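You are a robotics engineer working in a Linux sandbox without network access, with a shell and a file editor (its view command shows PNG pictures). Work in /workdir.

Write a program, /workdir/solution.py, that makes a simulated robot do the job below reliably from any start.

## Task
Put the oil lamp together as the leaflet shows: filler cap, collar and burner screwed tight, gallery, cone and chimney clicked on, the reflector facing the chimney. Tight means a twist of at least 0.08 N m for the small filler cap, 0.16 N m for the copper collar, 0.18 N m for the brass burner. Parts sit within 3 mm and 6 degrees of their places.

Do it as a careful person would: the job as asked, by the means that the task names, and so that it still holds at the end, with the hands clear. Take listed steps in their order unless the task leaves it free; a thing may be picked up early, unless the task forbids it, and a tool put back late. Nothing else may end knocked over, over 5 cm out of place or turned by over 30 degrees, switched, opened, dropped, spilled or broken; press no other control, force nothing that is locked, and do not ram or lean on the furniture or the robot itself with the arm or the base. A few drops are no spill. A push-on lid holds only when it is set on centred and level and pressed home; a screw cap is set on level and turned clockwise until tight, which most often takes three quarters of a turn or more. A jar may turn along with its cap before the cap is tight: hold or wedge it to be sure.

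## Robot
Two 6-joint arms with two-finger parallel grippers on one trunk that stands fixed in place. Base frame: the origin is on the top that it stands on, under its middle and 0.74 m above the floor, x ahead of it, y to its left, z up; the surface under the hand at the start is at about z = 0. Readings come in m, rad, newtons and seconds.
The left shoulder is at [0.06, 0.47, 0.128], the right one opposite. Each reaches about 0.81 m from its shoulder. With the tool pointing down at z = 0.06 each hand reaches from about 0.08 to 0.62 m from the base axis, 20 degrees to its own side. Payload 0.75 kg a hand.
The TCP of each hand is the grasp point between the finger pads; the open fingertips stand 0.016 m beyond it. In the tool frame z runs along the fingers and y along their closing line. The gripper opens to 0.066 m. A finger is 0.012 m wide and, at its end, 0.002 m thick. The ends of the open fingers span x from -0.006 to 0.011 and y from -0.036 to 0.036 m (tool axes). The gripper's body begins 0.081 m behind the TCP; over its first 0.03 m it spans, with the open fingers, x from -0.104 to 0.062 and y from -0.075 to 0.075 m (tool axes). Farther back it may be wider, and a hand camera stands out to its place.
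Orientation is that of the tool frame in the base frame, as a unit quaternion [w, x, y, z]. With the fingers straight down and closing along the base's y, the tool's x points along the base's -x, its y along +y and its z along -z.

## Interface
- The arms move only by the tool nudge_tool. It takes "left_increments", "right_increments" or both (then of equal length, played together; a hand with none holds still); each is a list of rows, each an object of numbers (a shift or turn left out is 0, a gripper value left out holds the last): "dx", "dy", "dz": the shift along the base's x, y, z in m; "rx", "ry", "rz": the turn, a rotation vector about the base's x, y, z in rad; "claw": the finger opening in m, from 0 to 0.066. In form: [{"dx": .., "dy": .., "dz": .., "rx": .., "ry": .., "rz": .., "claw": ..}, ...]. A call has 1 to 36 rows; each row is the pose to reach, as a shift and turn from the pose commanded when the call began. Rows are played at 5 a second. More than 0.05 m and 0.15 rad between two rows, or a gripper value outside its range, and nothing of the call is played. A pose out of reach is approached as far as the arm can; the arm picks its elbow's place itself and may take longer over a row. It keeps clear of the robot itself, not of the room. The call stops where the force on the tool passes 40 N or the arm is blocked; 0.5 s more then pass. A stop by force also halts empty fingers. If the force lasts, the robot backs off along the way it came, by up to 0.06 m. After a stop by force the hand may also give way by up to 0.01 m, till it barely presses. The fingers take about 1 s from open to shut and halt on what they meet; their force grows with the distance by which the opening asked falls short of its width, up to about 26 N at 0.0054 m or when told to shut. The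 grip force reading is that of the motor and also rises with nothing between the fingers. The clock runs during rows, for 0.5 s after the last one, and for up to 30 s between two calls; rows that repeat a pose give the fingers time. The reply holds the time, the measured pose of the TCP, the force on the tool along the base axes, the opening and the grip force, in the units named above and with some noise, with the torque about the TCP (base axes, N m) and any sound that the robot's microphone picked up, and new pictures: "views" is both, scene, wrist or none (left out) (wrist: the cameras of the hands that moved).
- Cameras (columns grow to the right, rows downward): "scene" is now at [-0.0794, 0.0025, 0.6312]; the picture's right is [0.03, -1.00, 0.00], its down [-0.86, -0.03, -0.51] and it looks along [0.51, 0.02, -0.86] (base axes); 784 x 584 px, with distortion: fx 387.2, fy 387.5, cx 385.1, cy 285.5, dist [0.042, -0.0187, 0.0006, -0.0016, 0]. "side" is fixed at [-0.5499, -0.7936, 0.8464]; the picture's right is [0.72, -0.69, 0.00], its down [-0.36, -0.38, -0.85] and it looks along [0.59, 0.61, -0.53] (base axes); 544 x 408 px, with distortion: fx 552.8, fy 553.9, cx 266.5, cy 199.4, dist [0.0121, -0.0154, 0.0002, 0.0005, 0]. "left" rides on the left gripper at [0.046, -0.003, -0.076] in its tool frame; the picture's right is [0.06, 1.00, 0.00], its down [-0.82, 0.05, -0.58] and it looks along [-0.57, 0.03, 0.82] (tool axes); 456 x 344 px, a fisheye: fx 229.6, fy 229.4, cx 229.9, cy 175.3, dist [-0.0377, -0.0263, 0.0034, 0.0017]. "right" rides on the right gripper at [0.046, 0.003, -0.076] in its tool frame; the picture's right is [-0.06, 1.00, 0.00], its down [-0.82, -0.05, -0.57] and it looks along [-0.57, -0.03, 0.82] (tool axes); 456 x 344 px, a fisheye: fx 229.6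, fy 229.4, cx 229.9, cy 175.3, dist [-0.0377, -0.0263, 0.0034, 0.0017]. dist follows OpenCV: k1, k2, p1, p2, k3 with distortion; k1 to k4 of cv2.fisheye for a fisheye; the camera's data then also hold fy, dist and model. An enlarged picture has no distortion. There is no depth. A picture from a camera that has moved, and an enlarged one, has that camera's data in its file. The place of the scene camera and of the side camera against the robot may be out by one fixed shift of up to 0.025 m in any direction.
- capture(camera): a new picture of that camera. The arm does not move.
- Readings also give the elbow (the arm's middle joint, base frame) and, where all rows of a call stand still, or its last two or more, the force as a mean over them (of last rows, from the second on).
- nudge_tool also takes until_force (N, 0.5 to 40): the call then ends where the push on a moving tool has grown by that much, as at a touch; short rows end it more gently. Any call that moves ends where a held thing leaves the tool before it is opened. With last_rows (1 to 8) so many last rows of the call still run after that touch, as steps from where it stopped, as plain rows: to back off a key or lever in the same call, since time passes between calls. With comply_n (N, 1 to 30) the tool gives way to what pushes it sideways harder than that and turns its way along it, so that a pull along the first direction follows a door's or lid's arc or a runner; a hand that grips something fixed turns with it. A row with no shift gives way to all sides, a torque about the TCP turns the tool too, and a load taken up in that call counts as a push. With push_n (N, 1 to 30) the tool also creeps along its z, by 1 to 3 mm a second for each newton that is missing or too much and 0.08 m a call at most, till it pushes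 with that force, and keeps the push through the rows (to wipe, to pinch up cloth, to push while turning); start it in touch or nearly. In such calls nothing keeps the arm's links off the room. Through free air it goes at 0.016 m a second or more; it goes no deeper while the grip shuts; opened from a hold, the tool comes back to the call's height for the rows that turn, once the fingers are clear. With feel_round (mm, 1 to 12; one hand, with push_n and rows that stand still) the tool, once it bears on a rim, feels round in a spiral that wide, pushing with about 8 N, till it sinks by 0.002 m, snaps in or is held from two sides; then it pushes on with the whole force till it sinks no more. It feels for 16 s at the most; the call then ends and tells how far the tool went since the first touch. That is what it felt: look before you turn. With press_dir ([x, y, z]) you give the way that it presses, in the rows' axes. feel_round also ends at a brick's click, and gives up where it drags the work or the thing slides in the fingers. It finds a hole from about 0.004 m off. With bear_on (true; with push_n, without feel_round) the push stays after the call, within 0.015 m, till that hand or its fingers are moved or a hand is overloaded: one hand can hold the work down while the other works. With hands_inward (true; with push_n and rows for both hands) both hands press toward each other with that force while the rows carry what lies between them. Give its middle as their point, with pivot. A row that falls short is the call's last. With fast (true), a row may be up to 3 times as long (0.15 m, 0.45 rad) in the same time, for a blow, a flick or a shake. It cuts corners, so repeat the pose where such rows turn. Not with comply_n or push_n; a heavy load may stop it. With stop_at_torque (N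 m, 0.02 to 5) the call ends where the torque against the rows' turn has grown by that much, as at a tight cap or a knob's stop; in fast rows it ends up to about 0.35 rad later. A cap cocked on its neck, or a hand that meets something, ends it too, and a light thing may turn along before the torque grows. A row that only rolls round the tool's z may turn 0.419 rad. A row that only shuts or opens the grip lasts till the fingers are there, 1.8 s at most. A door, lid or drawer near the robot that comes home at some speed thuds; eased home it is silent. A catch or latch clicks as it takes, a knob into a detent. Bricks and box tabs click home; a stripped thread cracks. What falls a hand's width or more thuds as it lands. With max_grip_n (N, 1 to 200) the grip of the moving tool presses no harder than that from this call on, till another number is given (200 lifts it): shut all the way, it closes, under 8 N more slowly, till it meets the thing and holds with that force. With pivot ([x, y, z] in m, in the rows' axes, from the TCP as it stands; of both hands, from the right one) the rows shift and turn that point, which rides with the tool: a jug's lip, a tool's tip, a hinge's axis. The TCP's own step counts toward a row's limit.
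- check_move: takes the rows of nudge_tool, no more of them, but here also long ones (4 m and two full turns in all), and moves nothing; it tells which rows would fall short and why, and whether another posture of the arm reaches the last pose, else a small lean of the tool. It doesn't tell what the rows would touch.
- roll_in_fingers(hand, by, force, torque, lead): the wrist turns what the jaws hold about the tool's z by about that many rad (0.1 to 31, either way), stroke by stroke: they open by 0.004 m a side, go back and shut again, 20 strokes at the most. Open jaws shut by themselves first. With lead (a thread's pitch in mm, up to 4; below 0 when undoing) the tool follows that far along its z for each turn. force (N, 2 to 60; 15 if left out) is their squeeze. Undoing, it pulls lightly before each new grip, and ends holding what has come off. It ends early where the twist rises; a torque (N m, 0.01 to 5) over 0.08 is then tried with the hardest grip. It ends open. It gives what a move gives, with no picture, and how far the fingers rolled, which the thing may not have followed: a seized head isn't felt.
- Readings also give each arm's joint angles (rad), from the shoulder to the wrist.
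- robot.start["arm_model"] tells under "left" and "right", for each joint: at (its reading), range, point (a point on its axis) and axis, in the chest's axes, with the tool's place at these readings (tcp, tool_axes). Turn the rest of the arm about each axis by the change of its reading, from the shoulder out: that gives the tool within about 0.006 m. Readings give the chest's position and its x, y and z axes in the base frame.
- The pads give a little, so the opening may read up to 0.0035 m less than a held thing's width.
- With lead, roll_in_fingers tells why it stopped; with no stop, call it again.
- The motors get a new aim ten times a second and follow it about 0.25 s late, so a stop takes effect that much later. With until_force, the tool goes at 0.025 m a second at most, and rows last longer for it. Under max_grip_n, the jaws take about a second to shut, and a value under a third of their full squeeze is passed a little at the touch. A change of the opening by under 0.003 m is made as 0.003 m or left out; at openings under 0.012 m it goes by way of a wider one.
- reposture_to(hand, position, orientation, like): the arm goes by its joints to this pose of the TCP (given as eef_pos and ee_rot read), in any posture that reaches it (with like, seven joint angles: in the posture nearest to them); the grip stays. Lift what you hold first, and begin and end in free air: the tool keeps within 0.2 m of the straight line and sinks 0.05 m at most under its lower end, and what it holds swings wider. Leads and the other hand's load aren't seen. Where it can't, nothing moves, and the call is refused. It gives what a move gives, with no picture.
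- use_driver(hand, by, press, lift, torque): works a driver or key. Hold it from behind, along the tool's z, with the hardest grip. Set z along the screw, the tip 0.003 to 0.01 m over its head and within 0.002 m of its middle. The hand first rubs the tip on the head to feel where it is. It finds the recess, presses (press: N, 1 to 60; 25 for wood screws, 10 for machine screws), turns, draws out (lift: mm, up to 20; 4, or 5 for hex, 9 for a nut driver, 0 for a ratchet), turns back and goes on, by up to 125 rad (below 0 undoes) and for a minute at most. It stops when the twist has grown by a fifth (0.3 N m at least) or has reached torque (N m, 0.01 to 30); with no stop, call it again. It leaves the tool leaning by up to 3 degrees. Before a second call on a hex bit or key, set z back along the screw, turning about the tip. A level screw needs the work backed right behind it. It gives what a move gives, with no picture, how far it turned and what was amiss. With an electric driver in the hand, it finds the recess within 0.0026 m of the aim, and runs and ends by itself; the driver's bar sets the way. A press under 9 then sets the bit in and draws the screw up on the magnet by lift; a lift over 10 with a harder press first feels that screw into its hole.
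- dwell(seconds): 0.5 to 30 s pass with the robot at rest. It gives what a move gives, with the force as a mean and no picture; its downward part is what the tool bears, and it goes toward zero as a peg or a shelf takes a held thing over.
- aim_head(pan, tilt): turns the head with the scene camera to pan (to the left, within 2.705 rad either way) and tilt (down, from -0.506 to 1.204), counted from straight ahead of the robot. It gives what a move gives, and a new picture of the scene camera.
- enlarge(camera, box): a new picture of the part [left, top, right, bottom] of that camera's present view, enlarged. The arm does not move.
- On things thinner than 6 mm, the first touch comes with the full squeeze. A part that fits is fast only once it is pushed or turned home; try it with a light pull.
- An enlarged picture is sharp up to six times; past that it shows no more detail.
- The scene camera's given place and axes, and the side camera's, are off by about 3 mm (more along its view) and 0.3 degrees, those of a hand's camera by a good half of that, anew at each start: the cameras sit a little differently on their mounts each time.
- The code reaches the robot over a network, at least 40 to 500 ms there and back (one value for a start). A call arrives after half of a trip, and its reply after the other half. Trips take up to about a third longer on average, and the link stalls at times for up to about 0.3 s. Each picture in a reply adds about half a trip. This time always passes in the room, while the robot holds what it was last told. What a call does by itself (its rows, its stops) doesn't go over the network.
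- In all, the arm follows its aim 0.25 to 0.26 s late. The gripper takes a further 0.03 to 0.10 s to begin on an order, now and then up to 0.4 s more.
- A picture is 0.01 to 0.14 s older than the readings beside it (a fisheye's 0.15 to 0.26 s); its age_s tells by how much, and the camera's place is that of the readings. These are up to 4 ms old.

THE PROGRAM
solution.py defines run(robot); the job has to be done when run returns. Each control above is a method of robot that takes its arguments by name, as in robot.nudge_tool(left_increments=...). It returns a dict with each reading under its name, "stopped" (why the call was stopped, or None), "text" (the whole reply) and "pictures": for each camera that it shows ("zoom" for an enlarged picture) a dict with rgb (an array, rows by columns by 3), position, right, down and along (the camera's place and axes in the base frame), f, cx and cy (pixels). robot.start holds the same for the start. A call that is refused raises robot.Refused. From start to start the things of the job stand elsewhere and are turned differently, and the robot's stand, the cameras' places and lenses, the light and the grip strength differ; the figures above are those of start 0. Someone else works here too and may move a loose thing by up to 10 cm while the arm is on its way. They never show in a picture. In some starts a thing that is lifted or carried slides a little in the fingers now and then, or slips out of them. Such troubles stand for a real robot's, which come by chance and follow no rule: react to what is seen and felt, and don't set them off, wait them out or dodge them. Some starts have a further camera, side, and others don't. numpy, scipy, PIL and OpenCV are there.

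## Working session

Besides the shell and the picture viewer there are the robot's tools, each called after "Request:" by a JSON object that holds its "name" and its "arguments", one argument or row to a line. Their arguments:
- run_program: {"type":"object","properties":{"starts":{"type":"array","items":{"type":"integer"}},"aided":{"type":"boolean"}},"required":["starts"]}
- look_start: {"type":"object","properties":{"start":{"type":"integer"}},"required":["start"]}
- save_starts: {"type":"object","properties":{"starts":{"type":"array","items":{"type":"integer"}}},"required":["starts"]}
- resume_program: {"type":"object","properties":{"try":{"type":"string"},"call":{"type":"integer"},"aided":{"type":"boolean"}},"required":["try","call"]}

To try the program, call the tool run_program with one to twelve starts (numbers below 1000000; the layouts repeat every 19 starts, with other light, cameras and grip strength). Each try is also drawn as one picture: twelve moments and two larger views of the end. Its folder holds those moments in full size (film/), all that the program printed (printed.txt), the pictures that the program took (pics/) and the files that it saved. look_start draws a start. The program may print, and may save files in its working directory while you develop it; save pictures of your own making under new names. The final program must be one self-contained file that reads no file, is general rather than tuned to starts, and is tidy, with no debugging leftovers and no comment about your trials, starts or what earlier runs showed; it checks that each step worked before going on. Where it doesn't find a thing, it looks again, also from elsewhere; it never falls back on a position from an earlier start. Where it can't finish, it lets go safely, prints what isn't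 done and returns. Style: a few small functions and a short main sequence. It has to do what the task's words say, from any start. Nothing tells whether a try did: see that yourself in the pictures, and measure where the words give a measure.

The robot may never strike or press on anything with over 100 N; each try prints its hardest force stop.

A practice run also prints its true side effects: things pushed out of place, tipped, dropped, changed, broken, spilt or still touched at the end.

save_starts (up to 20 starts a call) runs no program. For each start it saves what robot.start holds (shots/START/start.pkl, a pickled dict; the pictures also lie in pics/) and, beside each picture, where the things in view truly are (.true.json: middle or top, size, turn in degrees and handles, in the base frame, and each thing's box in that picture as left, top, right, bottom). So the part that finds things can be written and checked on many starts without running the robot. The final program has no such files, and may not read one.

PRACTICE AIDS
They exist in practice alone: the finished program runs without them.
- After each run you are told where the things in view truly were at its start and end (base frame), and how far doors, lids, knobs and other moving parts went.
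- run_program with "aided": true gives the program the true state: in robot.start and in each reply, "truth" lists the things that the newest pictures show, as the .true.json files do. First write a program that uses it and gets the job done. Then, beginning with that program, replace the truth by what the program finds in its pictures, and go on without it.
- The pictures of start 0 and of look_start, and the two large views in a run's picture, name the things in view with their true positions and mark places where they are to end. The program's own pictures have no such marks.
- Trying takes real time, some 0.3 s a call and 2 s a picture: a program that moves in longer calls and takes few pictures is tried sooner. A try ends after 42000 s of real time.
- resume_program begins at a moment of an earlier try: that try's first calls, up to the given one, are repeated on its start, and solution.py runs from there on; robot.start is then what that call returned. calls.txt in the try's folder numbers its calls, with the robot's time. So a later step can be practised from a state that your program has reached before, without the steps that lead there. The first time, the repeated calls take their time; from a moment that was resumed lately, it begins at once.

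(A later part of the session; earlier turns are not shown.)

```bash
cd /workdir && cat src/30_shapes.py src/35_models.py src/40_vision.py
```

```text
# ---------------------------------------------------------------- shapes (sizes in mm)

class Lathe:
    """A body of revolution. Its outline runs up the outside; sharp lists the corners that show as lines."""
    CELL, BORDER = 0.25 * MM, 0.03

    def __init__(self, outline, sharp=(), at=np.eye(4)):
        self.outline, self.sharp, self.frame = np.array(outline, float) * MM, sharp, at
        self.low = np.array([0, self.outline[:, 1].min() - self.BORDER])
        self.high = self.outline.max(0) + self.BORDER

    @cached_property
    def field(self):
        solid = np.zeros(((self.high - self.low) / self.CELL + 2).astype(int)[::-1], np.uint8)
        cv2.fillPoly(solid, [np.round((self.outline - self.low) / self.CELL).astype(np.int32)], 1)
        return (cv2.distanceTransform(1 - solid, cv2.DIST_L2, 5) - cv2.distanceTransform(solid, cv2.DIST_L2, 5)
                + solid) * self.CELL

    def distance(self, points):
        r, z = np.hypot(points[..., 0], points[..., 1]), points[..., 2]
        near_r, near_z = np.minimum(r, self.high[0]), np.clip(z, self.low[1], self.high[1])
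        cell = self.field[((near_z - self.low[1]) / self.CELL + 0.5).astype(int), (near_r / self.CELL + 0.5).astype(int)]
        return cell + np.hypot(r - near_r, z - near_z)

    def edges(self, eye):
        """Points on the lines and outlines that face the eye, their tangents, and which of them show."""
        steps = np.diff(self.outline, axis=0)
        lengths = np.linalg.norm(steps, axis=1)
        normals = np.stack([steps[:, 1], -steps[:, 0]], 1) / lengths[:, None]
        found = []
        for i, (r, z) in enumerate(self.outline[1:-1], 1):
            angles = np.linspace(0, 2 * np.pi, 120 if r > 0.045 else 64 if r > 0.0145 else 40, endpoint=False)
            c, s = np.cos(angles), np.sin(angles)
            a, b = (n[0] * (eye[0] * c + eye[1] * s - r) + n[1] * (eye[2] - z) > 0 for n in normals[i - 1:i + 1])
            shows = a | b if i in self.sharp else a != b
            found.append((np.stack([r * c, r * s, z + 0 * c], 1), np.stack([-s, c, 0 * c], 1), shows))
        for start, step, length, normal in zip(self.outline, steps, lengths, normals):
            if step[1] > 1.5 * MM:
                count = 2 if length < 0.0055 else 5 if length < 0.0165 else 10
                r, z = (start + np.linspace(0, 1, 2 * count + 1)[1::2, None] * step).T
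                cosine = (start[0] - normal[1] * (eye[2] - start[1]) / normal[0]) / (np.hypot(*eye[:2]) + 1e-9)
                for way in (1, -1):
                    angle = np.arctan2(eye[1], eye[0]) + way * np.arccos(np.clip(cosine, -1, 1))
                    c, s = np.cos(angle), np.sin(angle)
                    tangent = np.tile([step[0] * c, step[0] * s, step[1]] / length, (count, 1))
                    found.append((np.stack([r * c, r * s, z], 1), tangent, np.full(count, abs(cosine) < 1)))
        return [np.concatenate(column) for column in zip(*found)]

    def skin(self):
        angles = np.linspace(0, 2 * np.pi, 12, endpoint=False)
        return np.array([(r * np.cos(a), r * np.sin(a), z) for r, z in self.outline if r > 0 for a in angles])


class Box:
    """A block. One of no height is only a drawn rectangle."""

    def __init__(self, xs, ys, zs, at=np.eye(4)):
        low, high = np.array([xs, ys, zs], float).T * MM
        self.frame, self.half = at @ pose((low + high) / 2), (high - low) / 2

    def distance(self, points):
        outside = np.abs(points) - self.half
        deepest = np.maximum(np.maximum(outside[..., 0], outside[..., 1]), outside[..., 2])
        return sizes(np.maximum(outside, 0)) + np.minimum(deepest, 0)

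    def edges(self, eye):
        points, tangents = [], []
        for axis in np.flatnonzero(self.half):
            count = 3 if self.half[axis] < 0.0035 else 6 if self.half[axis] < 0.025 else 20
            for corner in product((-1.0, 1.0), repeat=2):
                signs = np.insert(np.tile(corner, (count, 1)), axis, np.linspace(-1, 1, 2 * count + 1)[1::2], 1)
                if self.half[2] > 0 or signs[0, 2] > 0:
                    points.append(signs * self.half)
                    tangents.append(np.tile(np.eye(3)[axis], (count, 1)))
        points = np.concatenate(points)
        return points, np.concatenate(tangents), np.ones(len(points), bool)

    def skin(self):
        return np.array(list(product(*(np.linspace(-h, h, 2 + int(h / 0.008)) for h in self.half))))


class Model:
    """Shapes that move as one, each with its frame."""

    def __init__(self, *shapes):
        self.pieces = [(shape.frame, shape) for shape in shapes]

    def joined(self, other, frame):
        both = Model()
        both.pieces = self.pieces + [(frame @ inner, shape) for inner, shape in other.pieces]
        return both

    @cached_property
    def skin(self):
        return np.concatenate([apply(frame, shape.skin()) for frame, shape in self.pieces])

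    @cached_property
    def ball(self):
        middle = (self.skin.min(0) + self.skin.max(0)) / 2
        return middle, np.linalg.norm(self.skin - middle, axis=1).max()

    def distance(self, points, within=0.04):
        """How far points in the model's frame lie from it; farther off than within, it may tell too little."""
        middle, radius = self.ball
        result = sizes(points - middle) - radius
        near = result < within
        if near.any():
            points = points[near]
            result[near] = np.min([shape.distance(apply(inv(frame), points)) for frame, shape in self.pieces], 0)
        return result

    def edges(self, eye):
        found = []
        for frame, shape in self.pieces:
            points, tangents, shows = shape.edges(apply(inv(frame), eye))
            found.append((apply(frame, points), tangents @ frame[:3, :3].T, shows))
        return [np.concatenate(column) for column in zip(*found)]


# ---------------------------------------------------------------- the things

FILLER = shift(-0.0504, -0.0141)
MODELS = {
    "fount": Model(
        Lathe([(0, 0.6), (69, 0.6), (69, 4.7), (66.2, 6.9), (66.2, 38), (62.3, 46.9), (15, 53), (15, 66), (11, 66),
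               (11, 10), (0, 10)], {2, 5, 7, 8}),
        Lathe([(0, 48), (8, 48), (8, 64), (5.9, 64), (5.9, 49), (0, 49)], {2, 3}, FILLER),
        Box((-13, 13), (62, 78.1), (8.1, 45.7)), Box((-8.7, 8.7), (69.7, 75.3), (45.7, 45.7))),
    "cap": Model(Lathe([(0, 0), (11.8, 0), (12.5, 1.2), (12.5, 19), (11.1, 20.4), (0, 20.4)], {4})),
    "collar": Model(Lathe([(0, 0), (19, 0), (20, 1.4), (20, 12.3), (19.1, 13.3), (13, 13.3), (13, 25.2), (12.2, 26),
                           (8.5, 26), (8.5, 1), (0, 1)], {4, 5, 7, 8})),
    "wick": Model(Lathe([(0, 0), (5, 0), (5, 52), (6.6, 52), (7.9, 54), (7.9, 67), (11, 67), (11, 69), (6.5, 69),
                         (6.5, 94), (5, 95.5), (5, 101), (0, 101)], {3, 7, 8, 11})),
    "burner": Model(
        Lathe([(0, 0), (15.8, 0), (21.9, 5.7), (21.9, 23), (21.2, 24), (10.9, 24), (10.9, 33), (10, 34), (7.15, 34),
               (7.15, 1), (0, 1)], {2, 4, 5, 7, 8}),
        Lathe([(0, 22), (1.2, 22), (1.2, 32.2), (5.9, 32.2), (5.9, 34.2), (0, 34.2)], {3, 4},
              shift(z=0.016) @ turn(y=np.pi / 2))),
    "gallery": Model(Lathe([(11.5, 0.1), (11.6, 0), (29.5, 0), (29.5, 9.5), (26.9, 9.5), (26.9, 2.5), (11.5, 2.5),
                            (11.5, 0)], {3, 4, 6})),
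    "cone": Model(Lathe([(0, 0), (16, 0), (16, 19.5), (14.4, 25), (10.3, 29), (7, 31), (6.4, 31), (6.4, 1), (0, 1)],
                        {6})),
    "chimney": Model(Lathe([(0, 0), (24.6, 0), (25, 8), (25.5, 16), (28.2, 24), (31.1, 32), (34.3, 40), (36, 48),
                            (36.9, 56), (35.8, 66), (33.1, 78), (28.3, 92), (23.5, 108), (20.1, 128), (19.8, 150),
                            (17.5, 150), (17.5, 140), (0, 140)], {1, 14, 15})),
    "reflector": Model(
        Box((-7.9, 7.9), (-1.8, 1.8), (0, 110)),
        Lathe([(0, 1.1), (18, 2.2), (35, 5.2), (49.9, 9.5), (49.9, 10.3), (0, 3)], {3, 4},
              shift(z=0.1345) @ turn(x=np.pi / 2))),
    "holder": Model(Box((-77.5, 77.5), (-36, 36), (0, 5)), Box((-60.3, -32), (-14, 14), (5, 45)),
                    Box((10.6, 45.2), (-13.4, 13.4), (5, 31))),
    "leaflet": Model(Box((-212, 212), (0, 304), (-3, 0), turn(x=60 * DEG)), Box((-212, 212), (0, 190), (0, 3)),
                     Box((-212, 212), (120, 190), (0, 200))),
}
IN_HOLDER = {"wick": shift(-0.0462, 0, 0.005), "reflector": shift(0.0279, 0, 0.005) @ turn(x=1.7 * DEG)}

MAST = Model(Lathe([(0, 0), (56, 0), (56, 30), (50, 60), (42, 120), (0, 120)]),
             Lathe([(0, 0), (32, 0), (32, 450), (0, 450)], at=shift(z=0.1) @ turn(y=-17.5 * DEG)))
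PLINTH = Model(Lathe([(0, 0), (110, 0), (110, 20), (80, 80), (60, 80), (60, 160), (0, 160)]),
               Box((-220, 0), (-55, 55), (0, 75)))
UPPER_LINK = Model(Box((-65, 30), (-45, 45), (-20, 330)))
FORE_LINK = Model(Box((-32, 32), (-40, 40), (-30, 325)))
PALM = Model(Box((-30, 30), (-76, 76), (-95, -70)), Box((36, 60), (-12, 12), (-88, -64)),
             Box((-110, -30), (-32, 32), (-135, -88)), Box((-32, 25), (-36, 36), (-200, -95)))
WHOLE_HAND = PALM.joined(Model(Box((-31, 31), (-64, 64), (-70, 16))), np.eye(4))
TIP = 0.016


def finger(opening, way):
    """Points on one finger, in the tool's frame."""
    points = []
    for z in (16, 9, 0, -10, -21, -33, -45, -58, -70):
        back = min((16 - z) / 61, 1)
        points += [(x * (6 + 25 * back), way * (opening / MM / 2 + y * (2 + 28 * back)), z)
                   for x in (-1, -0.5, 0, 0.5, 1) for y in (0, 1)]
    return np.array(points) * MM


# ---------------------------------------------------------------- fitting shapes to pictures

def camera_frame(data):
    return pose(data["position"], np.stack([data["right"], data["down"], data["along"]], 1))


def project(data, frame, points):
    x, y, z = np.moveaxis(apply(inv(frame), points), -1, 0)
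    k = data.get("dist")
    if data.get("model") == "fisheye":
        r = np.hypot(x, y) + 1e-12
        t = np.minimum(np.arctan2(r, z), 1.3)
        scale = t * (1 + k[0] * t ** 2 + k[1] * t ** 4 + k[2] * t ** 6 + k[3] * t ** 8) / r
    else:
        z = np.maximum(z, 0.005)
        r2 = np.minimum((x * x + y * y) / z ** 2, 2.0)
        scale = (1 if k is None else 1 + k[0] * r2 + k[1] * r2 ** 2) / z
    return np.stack([data["cx"] + data["f"] * x * scale, data["cy"] + data.get("fy", data["f"]) * y * scale], -1)


class Picture:
    """A picture, the true frame of its camera, and convex bodies in front of everything else."""

    def __init__(self, data, frame, in_front=()):
        self.data, self.frame = data, frame
        self.image = cv2.GaussianBlur(data["rgb"].astype(np.float32), (0, 0), 0.8)
        self.free = np.zeros(self.image.shape[:2], np.uint8)
        self.free[4:-4, 4:-4] = cv2.erode((self.image.max(2) > 3).astype(np.uint8), np.ones((7, 7)))[4:-4, 4:-4]
        for corners in in_front:
            outline = cv2.convexHull(np.clip(self.project(corners), -3e3, 3e3).astype(np.int32))
            cv2.fillConvexPoly(self.free, outline, 0)
            cv2.polylines(self.free, [outline], True, 0, 5)

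    @property
    def eye(self):
        return self.frame[:3, 3]

    def project(self, points):
        return project(self.data, self.frame, points)

    def shows(self, pixels):
        x, y = np.clip(np.round(pixels).astype(int), 0, np.array(self.free.shape[::-1]) - 1).T
        return self.free[y, x] > 0

    def pixel_size(self, point):
        return 1e-4 / size(self.project(point + 1e-4 * self.frame[:3, 0]) - self.project(point))

    def lines(self, model, frame, others=()):
        """The model's edge points in view, in its own frame, with their tangents."""
        eye = apply(inv(frame), self.eye)
        points, tangents, shows = model.edges(eye)
        shows &= self.shows(self.project(apply(frame, points)))
        points, tangents = points[shows], tangents[shows]
        way = (eye - points) / np.linalg.norm(eye - points, axis=1)[:, None]
        rays = points[:, None] + way[:, None] * np.geomspace(0.7 * MM, max(0.07, 1.5 * model.ball[1]), 40)[:, None]
        clear = model.distance(rays, 0).min(1, initial=1) > -0.2 * MM
        rays = points[:, None] + way[:, None] * np.arange(0.002, min(size(eye), 0.25), 0.003)[:, None]
        for other, place in others:
            clear &= other.distance(apply(inv(place) @ frame, rays), 2 * MM).min(1, initial=1) > 1 * MM
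        return points[clear], tangents[clear]

    def pixels_and_normals(self, points, tangents):
        pixels = self.project(points)
        along = self.project(points + 1e-4 * tangents) - pixels
        return pixels, along[:, ::-1] * [-1, 1] / (np.linalg.norm(along, axis=1)[:, None] + 1e-12)

    def nearest_edges(self, pixels, normals, reach):
        """How far along each normal the best edge lies, and its contrast."""
        steps = np.arange(-reach - 2, reach + 3)
        beside = np.array([-1.5, 0, 1.5])[:, None, None] * (normals[:, ::-1] * [-1, 1])[:, None, None]
        spots = (pixels[:, None, None] + steps[:, None] * normals[:, None, None] + beside).astype(np.float32)
        colours = cv2.remap(self.image, spots.reshape(-1, len(steps), 2), None, cv2.INTER_LINEAR,
                            borderMode=cv2.BORDER_REPLICATE).reshape(len(pixels), 3, -1, 3).mean(1)
        slope = np.linalg.norm(colours[:, 2:] - colours[:, :-2], axis=2)
        before, here, after = slope[:, :-2], slope[:, 1:-1], slope[:, 2:]
        contrast = np.where((here >= before) & (here > after), here / (colours[:, 2:-2].mean(2) + 30), 0)
        best = np.arange(len(pixels)), (np.sqrt(contrast) * np.exp(-1.4 * (steps[2:-2] / reach) ** 2)).argmax(1)
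        peak = 0.5 * (before - after)[best] / np.minimum((before - 2 * here + after)[best], -1e-6)
        return steps[2:-2][best[1]] + np.clip(peak, -0.5, 0.5), contrast[best]

    @cached_property
    def edge_maps(self):
        """Edge strength for each of twelve directions of the normal."""
        smooth = cv2.GaussianBlur(self.image, (0, 0), 1.0)
        scale = 8 * 0.04 * (smooth.mean(2, keepdims=True) + 30)
        gx, gy = cv2.Sobel(smooth, -1, 1, 0) / scale, cv2.Sobel(smooth, -1, 0, 1) / scale
        xx, xy, yy = (gx * gx).sum(2), (gx * gy).sum(2), (gy * gy).sum(2)
        slopes = [np.sqrt(np.abs(xx * np.cos(a) ** 2 + xy * np.sin(2 * a) + yy * np.sin(a) ** 2))
                  for a in np.arange(12) * np.pi / 12]
        strengths = [np.tanh(np.maximum(slopes[k] - 0.7 * slopes[k - 6], 0)) * self.free for k in range(12)]
        return [cv2.GaussianBlur(strength.astype(np.float32), (0, 0), 1.5) for strength in strengths]

    def slide(self, model, frame, radius, others=(), level=True):
        """Slide the model, level or across the view, by up to radius metres. Returns its best frame and the score."""
        points, tangents = self.lines(model, frame, others)
        if len(points) < 15:
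            return frame, 0.0
        middle = apply(frame, points.mean(0))
        reach = int(min(radius / self.pixel_size(middle), 150)) + 1
        pixels, normals = self.pixels_and_normals(apply(frame, points), tangents @ frame[:3, :3].T)
        maps = [np.pad(edge_map, reach) for edge_map in self.edge_maps]
        bins = np.round(np.arctan2(normals[:, 1], normals[:, 0]) / np.pi * 12).astype(int) % 12
        score = sum(maps[k][y:y + 2 * reach + 1, x:x + 2 * reach + 1]
                    for k, (x, y) in zip(bins, np.round(pixels).astype(int))) - 0.2 * len(points)
        offset = np.array(np.unravel_index(score.argmax(), score.shape))[::-1] - reach
        ways = np.eye(3)[:2] if level else np.linalg.svd([middle - self.eye])[2][1:]
        slopes = (self.project(middle + 1e-4 * ways) - self.project(middle)).T / 1e-4
        return pose(np.linalg.solve(slopes, offset) @ ways) @ frame, float(score.max())

    def best_turns(self, model, frames, radius, others):
        """Slide the model from each of these frames. Returns the best results that are turned unlike one another."""
        found = []
        for frame, _ in sorted((self.slide(model, frame, radius, others) for frame in frames), key=lambda tried: -tried[1]):
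            if all(size(change(frame, better)[3:]) > 0.4 for better in found):
                found.append(frame)
        return found


def best_fit(model, picture, guesses, radius, doubt, others, count=3):
    """The fit with the most support from among guesses that differ in their turn."""
    fits = [Fit(model, [picture], pose(guesses[0][:3, 3], start[:3, :3]), doubt, others, start)
            for start in picture.best_turns(model, guesses, radius, others)[:count]]
    return max(fits, key=lambda fit: fit.support)


class Fit:
    """Pull a model onto the edges of some pictures.

    doubt holds how far (m) and how much (rad) it may be from the guess, along and about the base axes.
    """

    def __init__(self, model, pictures, guess, doubt, others=(), start=None, reaches=(14, 11, 8, 6, 4, 3, 3)):
        self.frame = guess if start is None else start
        prior = np.diag(1 / np.asarray(doubt) ** 2)
        for reach in reaches:
            self.information, pull, matches = np.zeros((6, 6)), np.zeros(6), [np.zeros(0, bool)]
            for picture in pictures:
                points, tangents = picture.lines(model, self.frame, others)
                if len(points):
                    slopes, offsets, contrast = self.measure(picture, points, tangents, reach)
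                    spread = max(0.5, reach / 4)
                    weights = np.clip((contrast - 0.03) / 0.1, 0, 1) / (spread ** 2 + offsets ** 2) / 3
                    self.information += slopes.T @ (slopes * weights[:, None])
                    pull += slopes.T @ (weights * offsets)
                    matches.append((np.abs(offsets) < 1.2) & (contrast > 0.04))
            pull -= prior @ change(self.frame, guess)
            self.frame = changed(self.frame, np.linalg.solve(self.information + prior, pull))
        matches = np.concatenate(matches)
        self.match = matches.sum() / max(len(matches), 40)
        self.support = matches.sum() - 0.4 * len(matches)

    def measure(self, picture, points, tangents, reach):
        points = apply(self.frame, points)
        pixels, normals = picture.pixels_and_normals(points, tangents @ self.frame[:3, :3].T)
        moves = np.stack([((picture.project(points + 1e-4 * axis) - pixels) * normals).sum(1) / 1e-4
                          for axis in np.eye(3)], 1)
        slopes = np.hstack([moves, np.cross(points - self.frame[:3, 3], moves)])
        return slopes, *picture.nearest_edges(pixels, normals, reach)
```

```bash
cd /workdir && cat src/50_room.py src/60_survey.py src/65_calib.py
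```

```text
# ---------------------------------------------------------------- moving among the things

SAFE = 0.015


def facing_down(x, y, z, yaw):
    return standing(x, y, yaw, z) @ turn(y=np.pi)


class Room:
    """Where everything is believed to be, and ways through it for the arms."""

    def __init__(self, robot):
        self.robot = robot
        self.arms = [Arm(robot, "left"), Arm(robot, "right")]
        self.places = {}                 # frames of the things that stand or lie on their own
        self.mounted = {}                # frames, in the fount's, of the parts that are on the lamp
        self.lamp = MODELS["fount"]
        self.set_on = None               # the part that stands on the lamp, but is not yet known to be fast
        self.in_holder = set(IN_HOLDER)
        self.random = np.random.default_rng(0)

    @property
    def clicked(self):
        return any(arm.clicked for arm in self.arms)

    def model(self, name):
        return self.lamp if name == "fount" else MODELS[name]

    def other(self, arm):
        return self.arms[arm is self.arms[0]]

    def holder_of(self, name):
        return next((arm for arm in self.arms if arm.load and arm.load[0] == name), None)

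    def things(self, *without):
        return [(self.model(name), frame) for name, frame in self.places.items() if name not in without]

    def robot_parts(self, arms):
        parts = [(MAST, np.eye(4))] + [(PLINTH, pose(shoulder(side) * [1, 1, 0])) for side in (1, -1)]
        for arm in arms:
            parts += zip((UPPER_LINK, FORE_LINK, WHOLE_HAND), links(arm.side, arm.q))
        return parts

    def clearance(self, arm, postures, without=(), opening=None, table=True):
        """The least gap, up to 0.04 m, round the arm in each posture: with its load, or empty and at this opening."""
        frames = np.array([links(arm.side, q) for q in postures])
        hand = [PALM.skin] + [finger(arm.opening if opening is None else opening, way) for way in (1, -1)]
        if arm.load and opening is None:
            hand.append(apply(arm.load[1], self.model(arm.load[0]).skin))
        spine = np.linspace([0, 0, 0], [0, 0, FOREARM], 11)
        hand, fore, upper = (np.einsum("kij,nj->kni", frames[:, link, :3, :3], points) + frames[:, link, None, :3, 3]
                             for link, points in ((2, np.concatenate(hand)), (1, spine), (0, spine[5:])))
        gaps = [np.full(len(frames), 0.04), fore[..., 2].min(1) - 0.045]
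        gaps.append(hand[..., 2].min(1) if table else hand[:, :len(PALM.skin), 2].min(1))
        other = self.other(arm)
        carried = [(self.model(other.load[0]), other.tool @ other.load[1])] if other.load else []
        limbs = np.concatenate([fore, upper], 1)
        for model, frame in self.things(*without) + self.robot_parts([other]) + carried:
            gaps.append(model.distance(apply(inv(frame), hand)).min(1))
            if model is not PLINTH:
                gaps.append(model.distance(apply(inv(frame), limbs), 0.09).min(1) - 0.045)
        own = np.einsum("kji,knj->kni", frames[:, 0, :3, :3], hand - frames[:, 0, None, :3, 3])
        return np.min(gaps + [UPPER_LINK.distance(own).min(1)], 0)

    def way_is_free(self, arm, start, end, margins):
        """Whether the straight way between two postures keeps clear; margins are those of its two ends."""
        travel = np.abs(end - start) @ [0.55, 0.55, 0.45, 0.2, 0.22, 0.12]
        shares = np.linspace(0, 1, int(travel / 0.02) + 3)
        needed = np.minimum(SAFE, np.minimum(margins[0] + 0.06 * travel * shares, margins[1] + 0.06 * travel * (1 - shares)))
        postures = start + shares[:, None] * (end - start)
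        return all((self.clearance(arm, postures[some]) >= needed[some]).all() for some in (slice(2, None, 5), slice(1, -1)))

    def route(self, arm, goal):
        """Postures by way of which the arm gets to the goal posture."""
        ends = [arm.q, goal]
        margins = np.minimum(self.clearance(arm, ends) - 0.003, SAFE)
        if self.way_is_free(arm, *ends, margins):
            return [goal]
        nodes = list(ends)
        for q, rise in product(ends, (0.04, 0.09, 0.16, 0.24)):
            nodes.append(inverse(arm.side, shift(z=rise) @ forward(arm.side, q)))
        for _ in range(4):
            for share in self.random.uniform(0, 1, 14):
                q = ends[0] + share * (ends[1] - ends[0]) + self.random.normal(0, [0.25, 0.25, 0.25, 0.1, 0.2, 0.1])
                q[1] -= self.random.uniform(0, 0.6)
                nodes.append(np.clip(q, JOINT_LOW + [0.2, 0.8, 0.3, 0.2, 2.2, 0.1], JOINT_HIGH - 0.15))
            nodes = ends + [q for q in nodes[2:] if q is not None and self.clearance(arm, [q])[0] > SAFE]
            way = self.shortest_way(arm, nodes, np.r_[margins, [SAFE] * (len(nodes) - 2)])
            if way:
                return way
        raise Trouble(f"there is no free way for the {arm.name} arm")

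    def shortest_way(self, arm, nodes, margins):
        tools = np.array([forward(arm.side, q)[:3, 3] for q in nodes])
        lengths, checked = cdist(tools, tools) + 0.1 * cdist(nodes, nodes) + 0.03, set()
        for _ in range(60):
            before = dijkstra(lengths, indices=0, return_predecessors=True)[1]
            if before[1] < 0:
                return None
            chain = [1]
            while chain[0]:
                chain.insert(0, before[chain[0]])
            for a, b in zip(chain, chain[1:]):
                if (a, b) not in checked and not self.way_is_free(arm, nodes[a], nodes[b], margins[[a, b]]):
                    lengths[a, b] = lengths[b, a] = 0
                    break
                checked.add((a, b))
            else:
                return [nodes[k] for k in chain[1:]]
        return None

    def move(self, arm, tool, claw=None):
        arm.travel(self.route(arm, arm.joints_for(tool)), claw=claw)

    def park(self, *arms):
        """Take the hands out of the work and out of the head camera's view."""
        for arm in arms or self.arms:
            home = facing_down(0.26, 0.52 * arm.side, 0.29, 0.25 * arm.side)
            if size(change(arm.tool, home)) > 0.08:
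                self.move(arm, home)
                arm.restate()


# ---------------------------------------------------------------- finding the things

def disc(radius):
    return [(radius * np.cos(a), radius * np.sin(a)) for a in np.linspace(0, 2 * np.pi, 24)]


def rectangle(xs, ys):
    return [(xs[0], ys[0]), (xs[1], ys[0]), (xs[1], ys[1]), (xs[0], ys[1])]


CHIMNEY_LYING = shift(z=0.0325) @ turn(y=100 * DEG) @ shift(z=-0.075)
# colour, outline from above (mm), the height of that outline, and the turns worth trying
LOOKS = {
    "fount": ("red", disc(70), 0.03, [0]),
    "leaflet": ("any", rectangle((-214, 214), (0, 40)), 0.0, range(-150, -29, 3)),
    "holder": ("warm", rectangle((-80, 80), (-38, 38)), 0.008, range(0, 180, 5)),
    "chimney": ("pale", [(-86, -24), (0, -39), (86, -24), (86, 24), (0, 39), (-86, 24)], 0.033, range(0, 180, 6)),
    "gallery": ("warm", disc(30), 0.006, [0]),
    "burner": ("warm", disc(24), 0.014, [0]),
    "collar": ("warm", disc(21), 0.01, [0]),
    "cone": ("pale", disc(16), 0.015, [0]),
    "cap": ("warm", disc(14), 0.01, [0]),
}
BOTH_WAYS = [*range(-8, 9, 4), *range(172, 189, 4)]
TURNS = {"fount": range(0, 360, 5), "burner": range(0, 360, 5), "holder": BOTH_WAYS, "chimney": BOTH_WAYS}
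ON_TABLE = np.array([0.03, 0.03, 0.0004, 0.003, 0.003, 0.2])
MAP_CELL = 2.5 * MM
MAP = np.stack(np.meshgrid(np.arange(-0.2, 0.85, MAP_CELL), np.arange(-0.7, 0.7, MAP_CELL)), -1)
IN_REACH = np.hypot(MAP[..., 0] - 0.06, np.abs(MAP[..., 1]) - 0.47) < 0.63
AHEAD = (np.abs(MAP[..., 0] - 0.5) < 0.2) & (np.abs(MAP[..., 1]) < 0.3)


def warmth(picture):
    colour = np.log(picture.image + 8)
    return colour[..., 0] - colour[..., 2], colour[..., 0] - colour[..., 1]


def colour_masks(picture):
    """Where the picture is redder than the table, by kinds of colour."""
    over_blue, over_green = warmth(picture)
    values = over_blue[(picture.free > 0) & (picture.image.mean(2) > 45)]
    table = np.median(values[values < np.percentile(values, 5) + 0.18])
    lift = over_blue - table
    red = (lift > 0.6) & (over_green > 0.75 * over_blue)
    masks = {"any": lift > 0.11, "red": red, "warm": (lift > 0.42) & ~red, "pale": (lift > 0.09) & (lift < 0.42)}
    return {kind: (mask & (picture.free > 0)).astype(np.float32) for kind, mask in masks.items()}


def silhouette(picture, model, frame):
    mask = np.zeros(picture.free.shape, np.uint8)
    for inner, shape in model.pieces:
        rings = picture.project(apply(frame @ inner, shape.skin()))
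        slices = [rings[k:k + 24] for k in range(0, len(rings) - 12, 12)] if isinstance(shape, Lathe) else [rings]
        for points in slices:
            cv2.fillConvexPoly(mask, cv2.convexHull(np.clip(points, -3e3, 3e3).round().astype(np.int32)), 1)
    return mask


def likely_places(picture, name, unknown=1, count=3):
    """Frames on the table at which the picture looks most like this thing, the best first."""
    colour, outline, height, turns = LOOKS[name]
    masks = colour_masks(picture)
    spots = picture.project(np.dstack([MAP, np.full(MAP.shape[:2], height)])).astype(np.float32)
    own, clutter = (cv2.remap(masks[kind] * unknown, spots, None, cv2.INTER_LINEAR) for kind in (colour, "any"))
    scores = []
    half = int(np.linalg.norm(outline, axis=1).max() * MM / MAP_CELL) + 7
    for degrees in turns:
        inside = np.zeros((2 * half + 1,) * 2, np.float32)
        corners = np.array(outline) @ turn(z=degrees * DEG)[:2, :2].T * MM / MAP_CELL + half
        cv2.fillPoly(inside, [corners.round().astype(np.int32)], 1)
        around = cv2.dilate(inside, cv2.getStructuringElement(cv2.MORPH_ELLIPSE, (11, 11))) - inside
        scores.append(cv2.filter2D(own, -1, inside / inside.sum()) - cv2.filter2D(clutter, -1, around / around.sum()))
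    best, which, found = np.max(scores, 0) * (AHEAD if name == "leaflet" else IN_REACH), np.argmax(scores, 0), []
    while len(found) < count and best.max() > 0.25:
        cell = np.unravel_index(best.argmax(), best.shape)
        found.append(standing(*MAP[cell], turns[which[cell]] * DEG))
        best[np.linalg.norm(MAP - MAP[cell], axis=2) < (0.07 if name == "fount" else 0.03)] = 0
    return found


def colour_agrees(picture, name, frame):
    """Whether the model covers its own colour; copper is redder than brass."""
    inside = (silhouette(picture, MODELS[name], frame) & picture.free) > 0
    if not inside.any():
        return False
    over_blue, over_green = (np.median(channel[inside]) for channel in warmth(picture))
    coppery = over_green > 0.45 * over_blue
    return (colour_masks(picture)[LOOKS[name][0]][inside].mean() > 0.4
            and (name not in ("cap", "collar", "burner", "gallery") or coppery == (name == "collar")))


class Eyes:
    """The cameras. Pass an arm for that hand's camera, or None for the head's."""

    def __init__(self, room):
        self.room, self.robot = room, room.robot
        self.head = self.robot.start["pictures"]["scene"]
        self.head_frame = camera_frame(self.head)

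    def develop(self, arm, data, error=np.eye(4)):
        """The picture, with the robot blanked out. error moves the camera, and its own hand along with it."""
        if arm:
            other = self.room.other(arm)
            bodies = [apply(tool, finger(opening, way)) for way in (1, -1)
                      for tool, opening in [(error @ arm.tool, arm.opening)] + [(other.tool, other.opening)] * bool(other.load)]
            return Picture(data, error @ arm.tool @ arm.mount, bodies)
        parts = self.room.robot_parts([]) + [part for arm in self.room.arms for part in
                                             zip((UPPER_LINK, FORE_LINK, PALM), links(arm.side, arm.q))]
        bodies = [apply(frame @ inner, shape.skin()) for model, frame in parts for inner, shape in model.pieces]
        bodies += [apply(arm.tool, finger(arm.opening, way)) for arm in self.room.arms for way in (1, -1)]
        return Picture(data, self.head_frame, bodies)

    def overview(self, arm=None):
        camera = arm.name if arm else "scene"
        return self.develop(arm, self.robot.capture(camera=camera)["pictures"][camera])

    def close_up(self, arm, point, radius):
        """An enlarged picture of the ball round this point."""
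        lens, frame = (arm.lens, arm.tool @ arm.mount) if arm else (self.head, self.head_frame)
        rim = project(lens, frame, point + radius * np.concatenate([frame[:3, :3].T, -frame[:3, :3].T]))
        whole = np.array(lens["rgb"].shape[1::-1])
        aspect = np.ones(2) if arm else whole / whole[1]
        half = np.minimum(max(np.ptp(rim, axis=0).max() / 2, 40 if arm else 49) * aspect, whole / 2)
        middle = np.clip((rim.min(0) + rim.max(0)) / 2, half, whole - half)
        box = np.r_[middle - half, middle + half].round().astype(int).tolist()
        return self.develop(arm, self.robot.enlarge(camera=arm.name if arm else "scene", box=box)["pictures"]["zoom"])

    def examine(self, arm, name, spot, doubt=ON_TABLE):
        """Look closely at a likely place. Returns the fit of the thing and the picture, or None."""
        room, model, carried = self.room, self.room.model(name), {}
        if name == "holder":
            carried = {part: IN_HOLDER[part] for part in room.in_holder}
        elif name == "fount" and room.set_on:
            carried = {room.set_on: PARTS[room.set_on].at(PARTS[room.set_on].seat)}
        for part, frame in carried.items():
            model = model.joined(MODELS[part], frame)
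        rest = CHIMNEY_LYING if name == "chimney" else np.eye(4)
        picture = self.close_up(arm, apply(spot @ rest, model.ball[0]), model.ball[1] + 0.02)
        guesses = [spot @ turn(z=degrees * DEG) @ rest for degrees in TURNS.get(name, [0])]
        fit = best_fit(model, picture, guesses, 0.018, doubt, room.things(name, "leaflet", *carried), 4)
        note("  seen", name, fit.match, colour_agrees(picture, name, fit.frame), fit.frame[:3, 3] * 1e3, heading(fit.frame) / DEG)
        return (fit, picture) if fit.match > (0.42 if name in ("holder", "chimney") else 0.55) and colour_agrees(picture, name, fit.frame) else None

    def search(self, names, arm=None):
        """Find these things in one camera's view and note their places. Returns those that it does not show."""
        room, picture = self.room, self.overview(arm)
        for name in names:
            room.places.pop(name, None)
        for name in (name for name in LOOKS if name in names):
            known = sum((silhouette(picture, *thing) for thing in room.things("reflector")), 0 * picture.free)
            for spot in likely_places(picture, name, cv2.dilate(known, np.ones((5, 5))) == 0):
                if name == "leaflet":
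                    room.places[name] = spot
                elif seen := self.examine(arm, name, spot):
                    room.places[name] = seen[0].frame
                if name in room.places:
                    break
            if name == "holder" and name in room.places:
                room.places.update({part: room.places[name] @ IN_HOLDER[part] for part in room.in_holder})
        return [name for name in names if name not in room.places]


# ---------------------------------------------------------------- calibration

OFFSET_DOUBT = np.array([1.3, 0.6, 0.7, 1.6, 2.5, 3.5]) * DEG
MOUNT_DOUBT = np.r_[[2 * MM] * 3, [0.25 * DEG] * 3]
HEAD_DOUBT = np.r_[[0.015] * 3, [0.3 * DEG] * 3]
FREE = np.r_[[0.03] * 3, [0.1] * 3]


def viewpoint(arm, target, azimuth, tilt, roll, distance, aside=13 * DEG):
    """The tool pose from which the hand's camera sees the target, clear of the fingers."""
    axes = (turn(z=azimuth) @ turn(y=np.pi - tilt) @ turn(z=roll))[:3, :3]
    return pose(target - axes @ (arm.mount[:3, 3] + distance * np.array([-np.sin(aside), 0, np.cos(aside)])), axes)


def varied_views(room, arm, count):
    """Postures, as unlike one another as may be, that look at the fount."""
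    target, postures = apply(room.places["fount"], [0, 0, 0.04]), []
    outward = np.arctan2(*(target - shoulder(arm.side))[1::-1])
    for azimuth, tilt, roll, distance in room.random.uniform([-1.9, 0, -2.6, 0.19], [1.9, 0.9, 2.6, 0.3], (500, 4)):
        q = inverse(arm.side, viewpoint(arm, target, outward + azimuth, tilt, roll, distance), margin=0.15)
        if q is not None and forward(arm.side, q)[2, 3] > 0.13 and abs(q[3]) < 1.1 and len(postures) < 70:
            postures.append(q)
    postures = np.array(postures).reshape(-1, 6)
    postures = postures[room.clearance(arm, postures) > 0.039] if len(postures) else postures
    if len(postures) < count:
        raise Trouble(f"the {arm.name} hand cannot look at the fount")
    spread = cdist(*[postures * [3, 2, 2, 1.3, 1.3, 0.5]] * 2)
    chosen = [np.argmin(np.abs(postures[:, 3]) + np.abs(postures[:, 5]))]
    while len(chosen) < count:
        chosen.append(spread[chosen].min(0).argmax())
    return postures[chosen[:1] + sorted(chosen[1:], key=lambda k: postures[k, 5])]


class Calibration:
    """Finds the joint offsets and the cameras' true mounts that make all views of the fount agree."""

    def __init__(self, room, eyes):
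        self.room, self.eyes, self.sightings = room, eyes, []
        self.mounts, self.head = {arm: arm.mount for arm in room.arms}, eyes.head_frame
        fount = room.places["fount"]
        self.values = np.r_[np.zeros(30), fount[:2, 3], heading(fount)]

    def add(self, arm, fit, picture):
        noise = np.diag(np.r_[[0.5 * MM] * 3, [0.15 * DEG] * 3] ** 2) if arm else 0
        weight = np.linalg.cholesky(np.linalg.inv(np.linalg.inv(fit.information + np.diag(FREE ** -2)) + noise)).T
        self.sightings.append((arm, arm and arm.read, inv(picture.frame) @ fit.frame, weight))
        self.values = least_squares(self.misses, self.values, x_scale=0.01, loss="soft_l1", f_scale=2.0).x
        for each in self.room.arms:
            each.offsets, each.mount = self.of_arm(self.values, each)
        self.eyes.head_frame = changed(self.head, self.values[24:30])
        self.room.places["fount"] = standing(*self.values[30:])

    def of_arm(self, values, arm):
        own = values[:12] if arm.side > 0 else values[12:24]
        return own[:6], changed(self.mounts[arm], own[6:])

    def misses(self, values):
        misses = [values[:30] / np.r_[OFFSET_DOUBT, MOUNT_DOUBT, OFFSET_DOUBT, MOUNT_DOUBT, HEAD_DOUBT]]
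        for arm, read, seen, weight in self.sightings:
            if arm:
                offsets, mount = self.of_arm(values, arm)
                camera = forward(arm.side, read + offsets) @ mount
            else:
                camera = changed(self.head, values[24:30])
            misses.append(weight @ change(camera @ seen, standing(*values[30:])))
        return np.concatenate(misses)


def sight_fount(room, eyes, arm, first):
    """Fit the fount in the hand's picture; at first it may be far from where it is expected."""
    guess, model = room.places["fount"], room.lamp
    picture = eyes.close_up(arm, apply(guess, [0, 0, 0.035]), 0.125 if first else 0.095)
    start = picture.slide(model, guess, 0.06 if first else 0.025)[0]
    fit = Fit(model, [picture], guess, FREE, room.things("fount", "leaflet"), picture.slide(model, start, 0.01)[0])
    for angle in (0, 0.1, -0.1, 0.2, -0.2):
        if fit.match < 0.85:
            other = Fit(model, [picture], guess, FREE, room.things("fount", "leaflet"),
                        standing(*fit.frame[:2, 3], heading(guess) + angle, fit.frame[2, 3]))
            fit = max(fit, other, key=lambda each: each.match)
    note("fount view", fit.match, change(fit.frame, guess) * [1e3, 1e3, 1e3, 57, 57, 57])
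    return (fit, picture) if fit.match > 0.75 else None


def calibrate(room, eyes):
    room.park()
    picture = eyes.overview()
    spots = likely_places(picture, "fount")
    seen = next(filter(None, (eyes.examine(None, "fount", spot, np.r_[FREE[:3], ON_TABLE[3:]]) for spot in spots)), None)
    if not seen:
        raise Trouble("the fount is not to be seen")
    room.places["fount"] = seen[0].frame
    calibration = Calibration(room, eyes)
    calibration.add(None, *seen)
    eyes.search(["leaflet", "holder"])
    for arm in room.arms:
        views = 0
        for q in varied_views(room, arm, 7):
            arm.travel(room.route(arm, q))
            if seen := sight_fount(room, eyes, arm, views == 0):
                calibration.add(arm, *seen)
                views += 1
        room.park(arm)
        if views < 5:
            raise Trouble(f"the {arm.name} hand's camera does not find the fount")
    note("misses", calibration.misses(calibration.values)[30:].reshape(-1, 6).std(1), calibration.values[:30] * 1e3)
```

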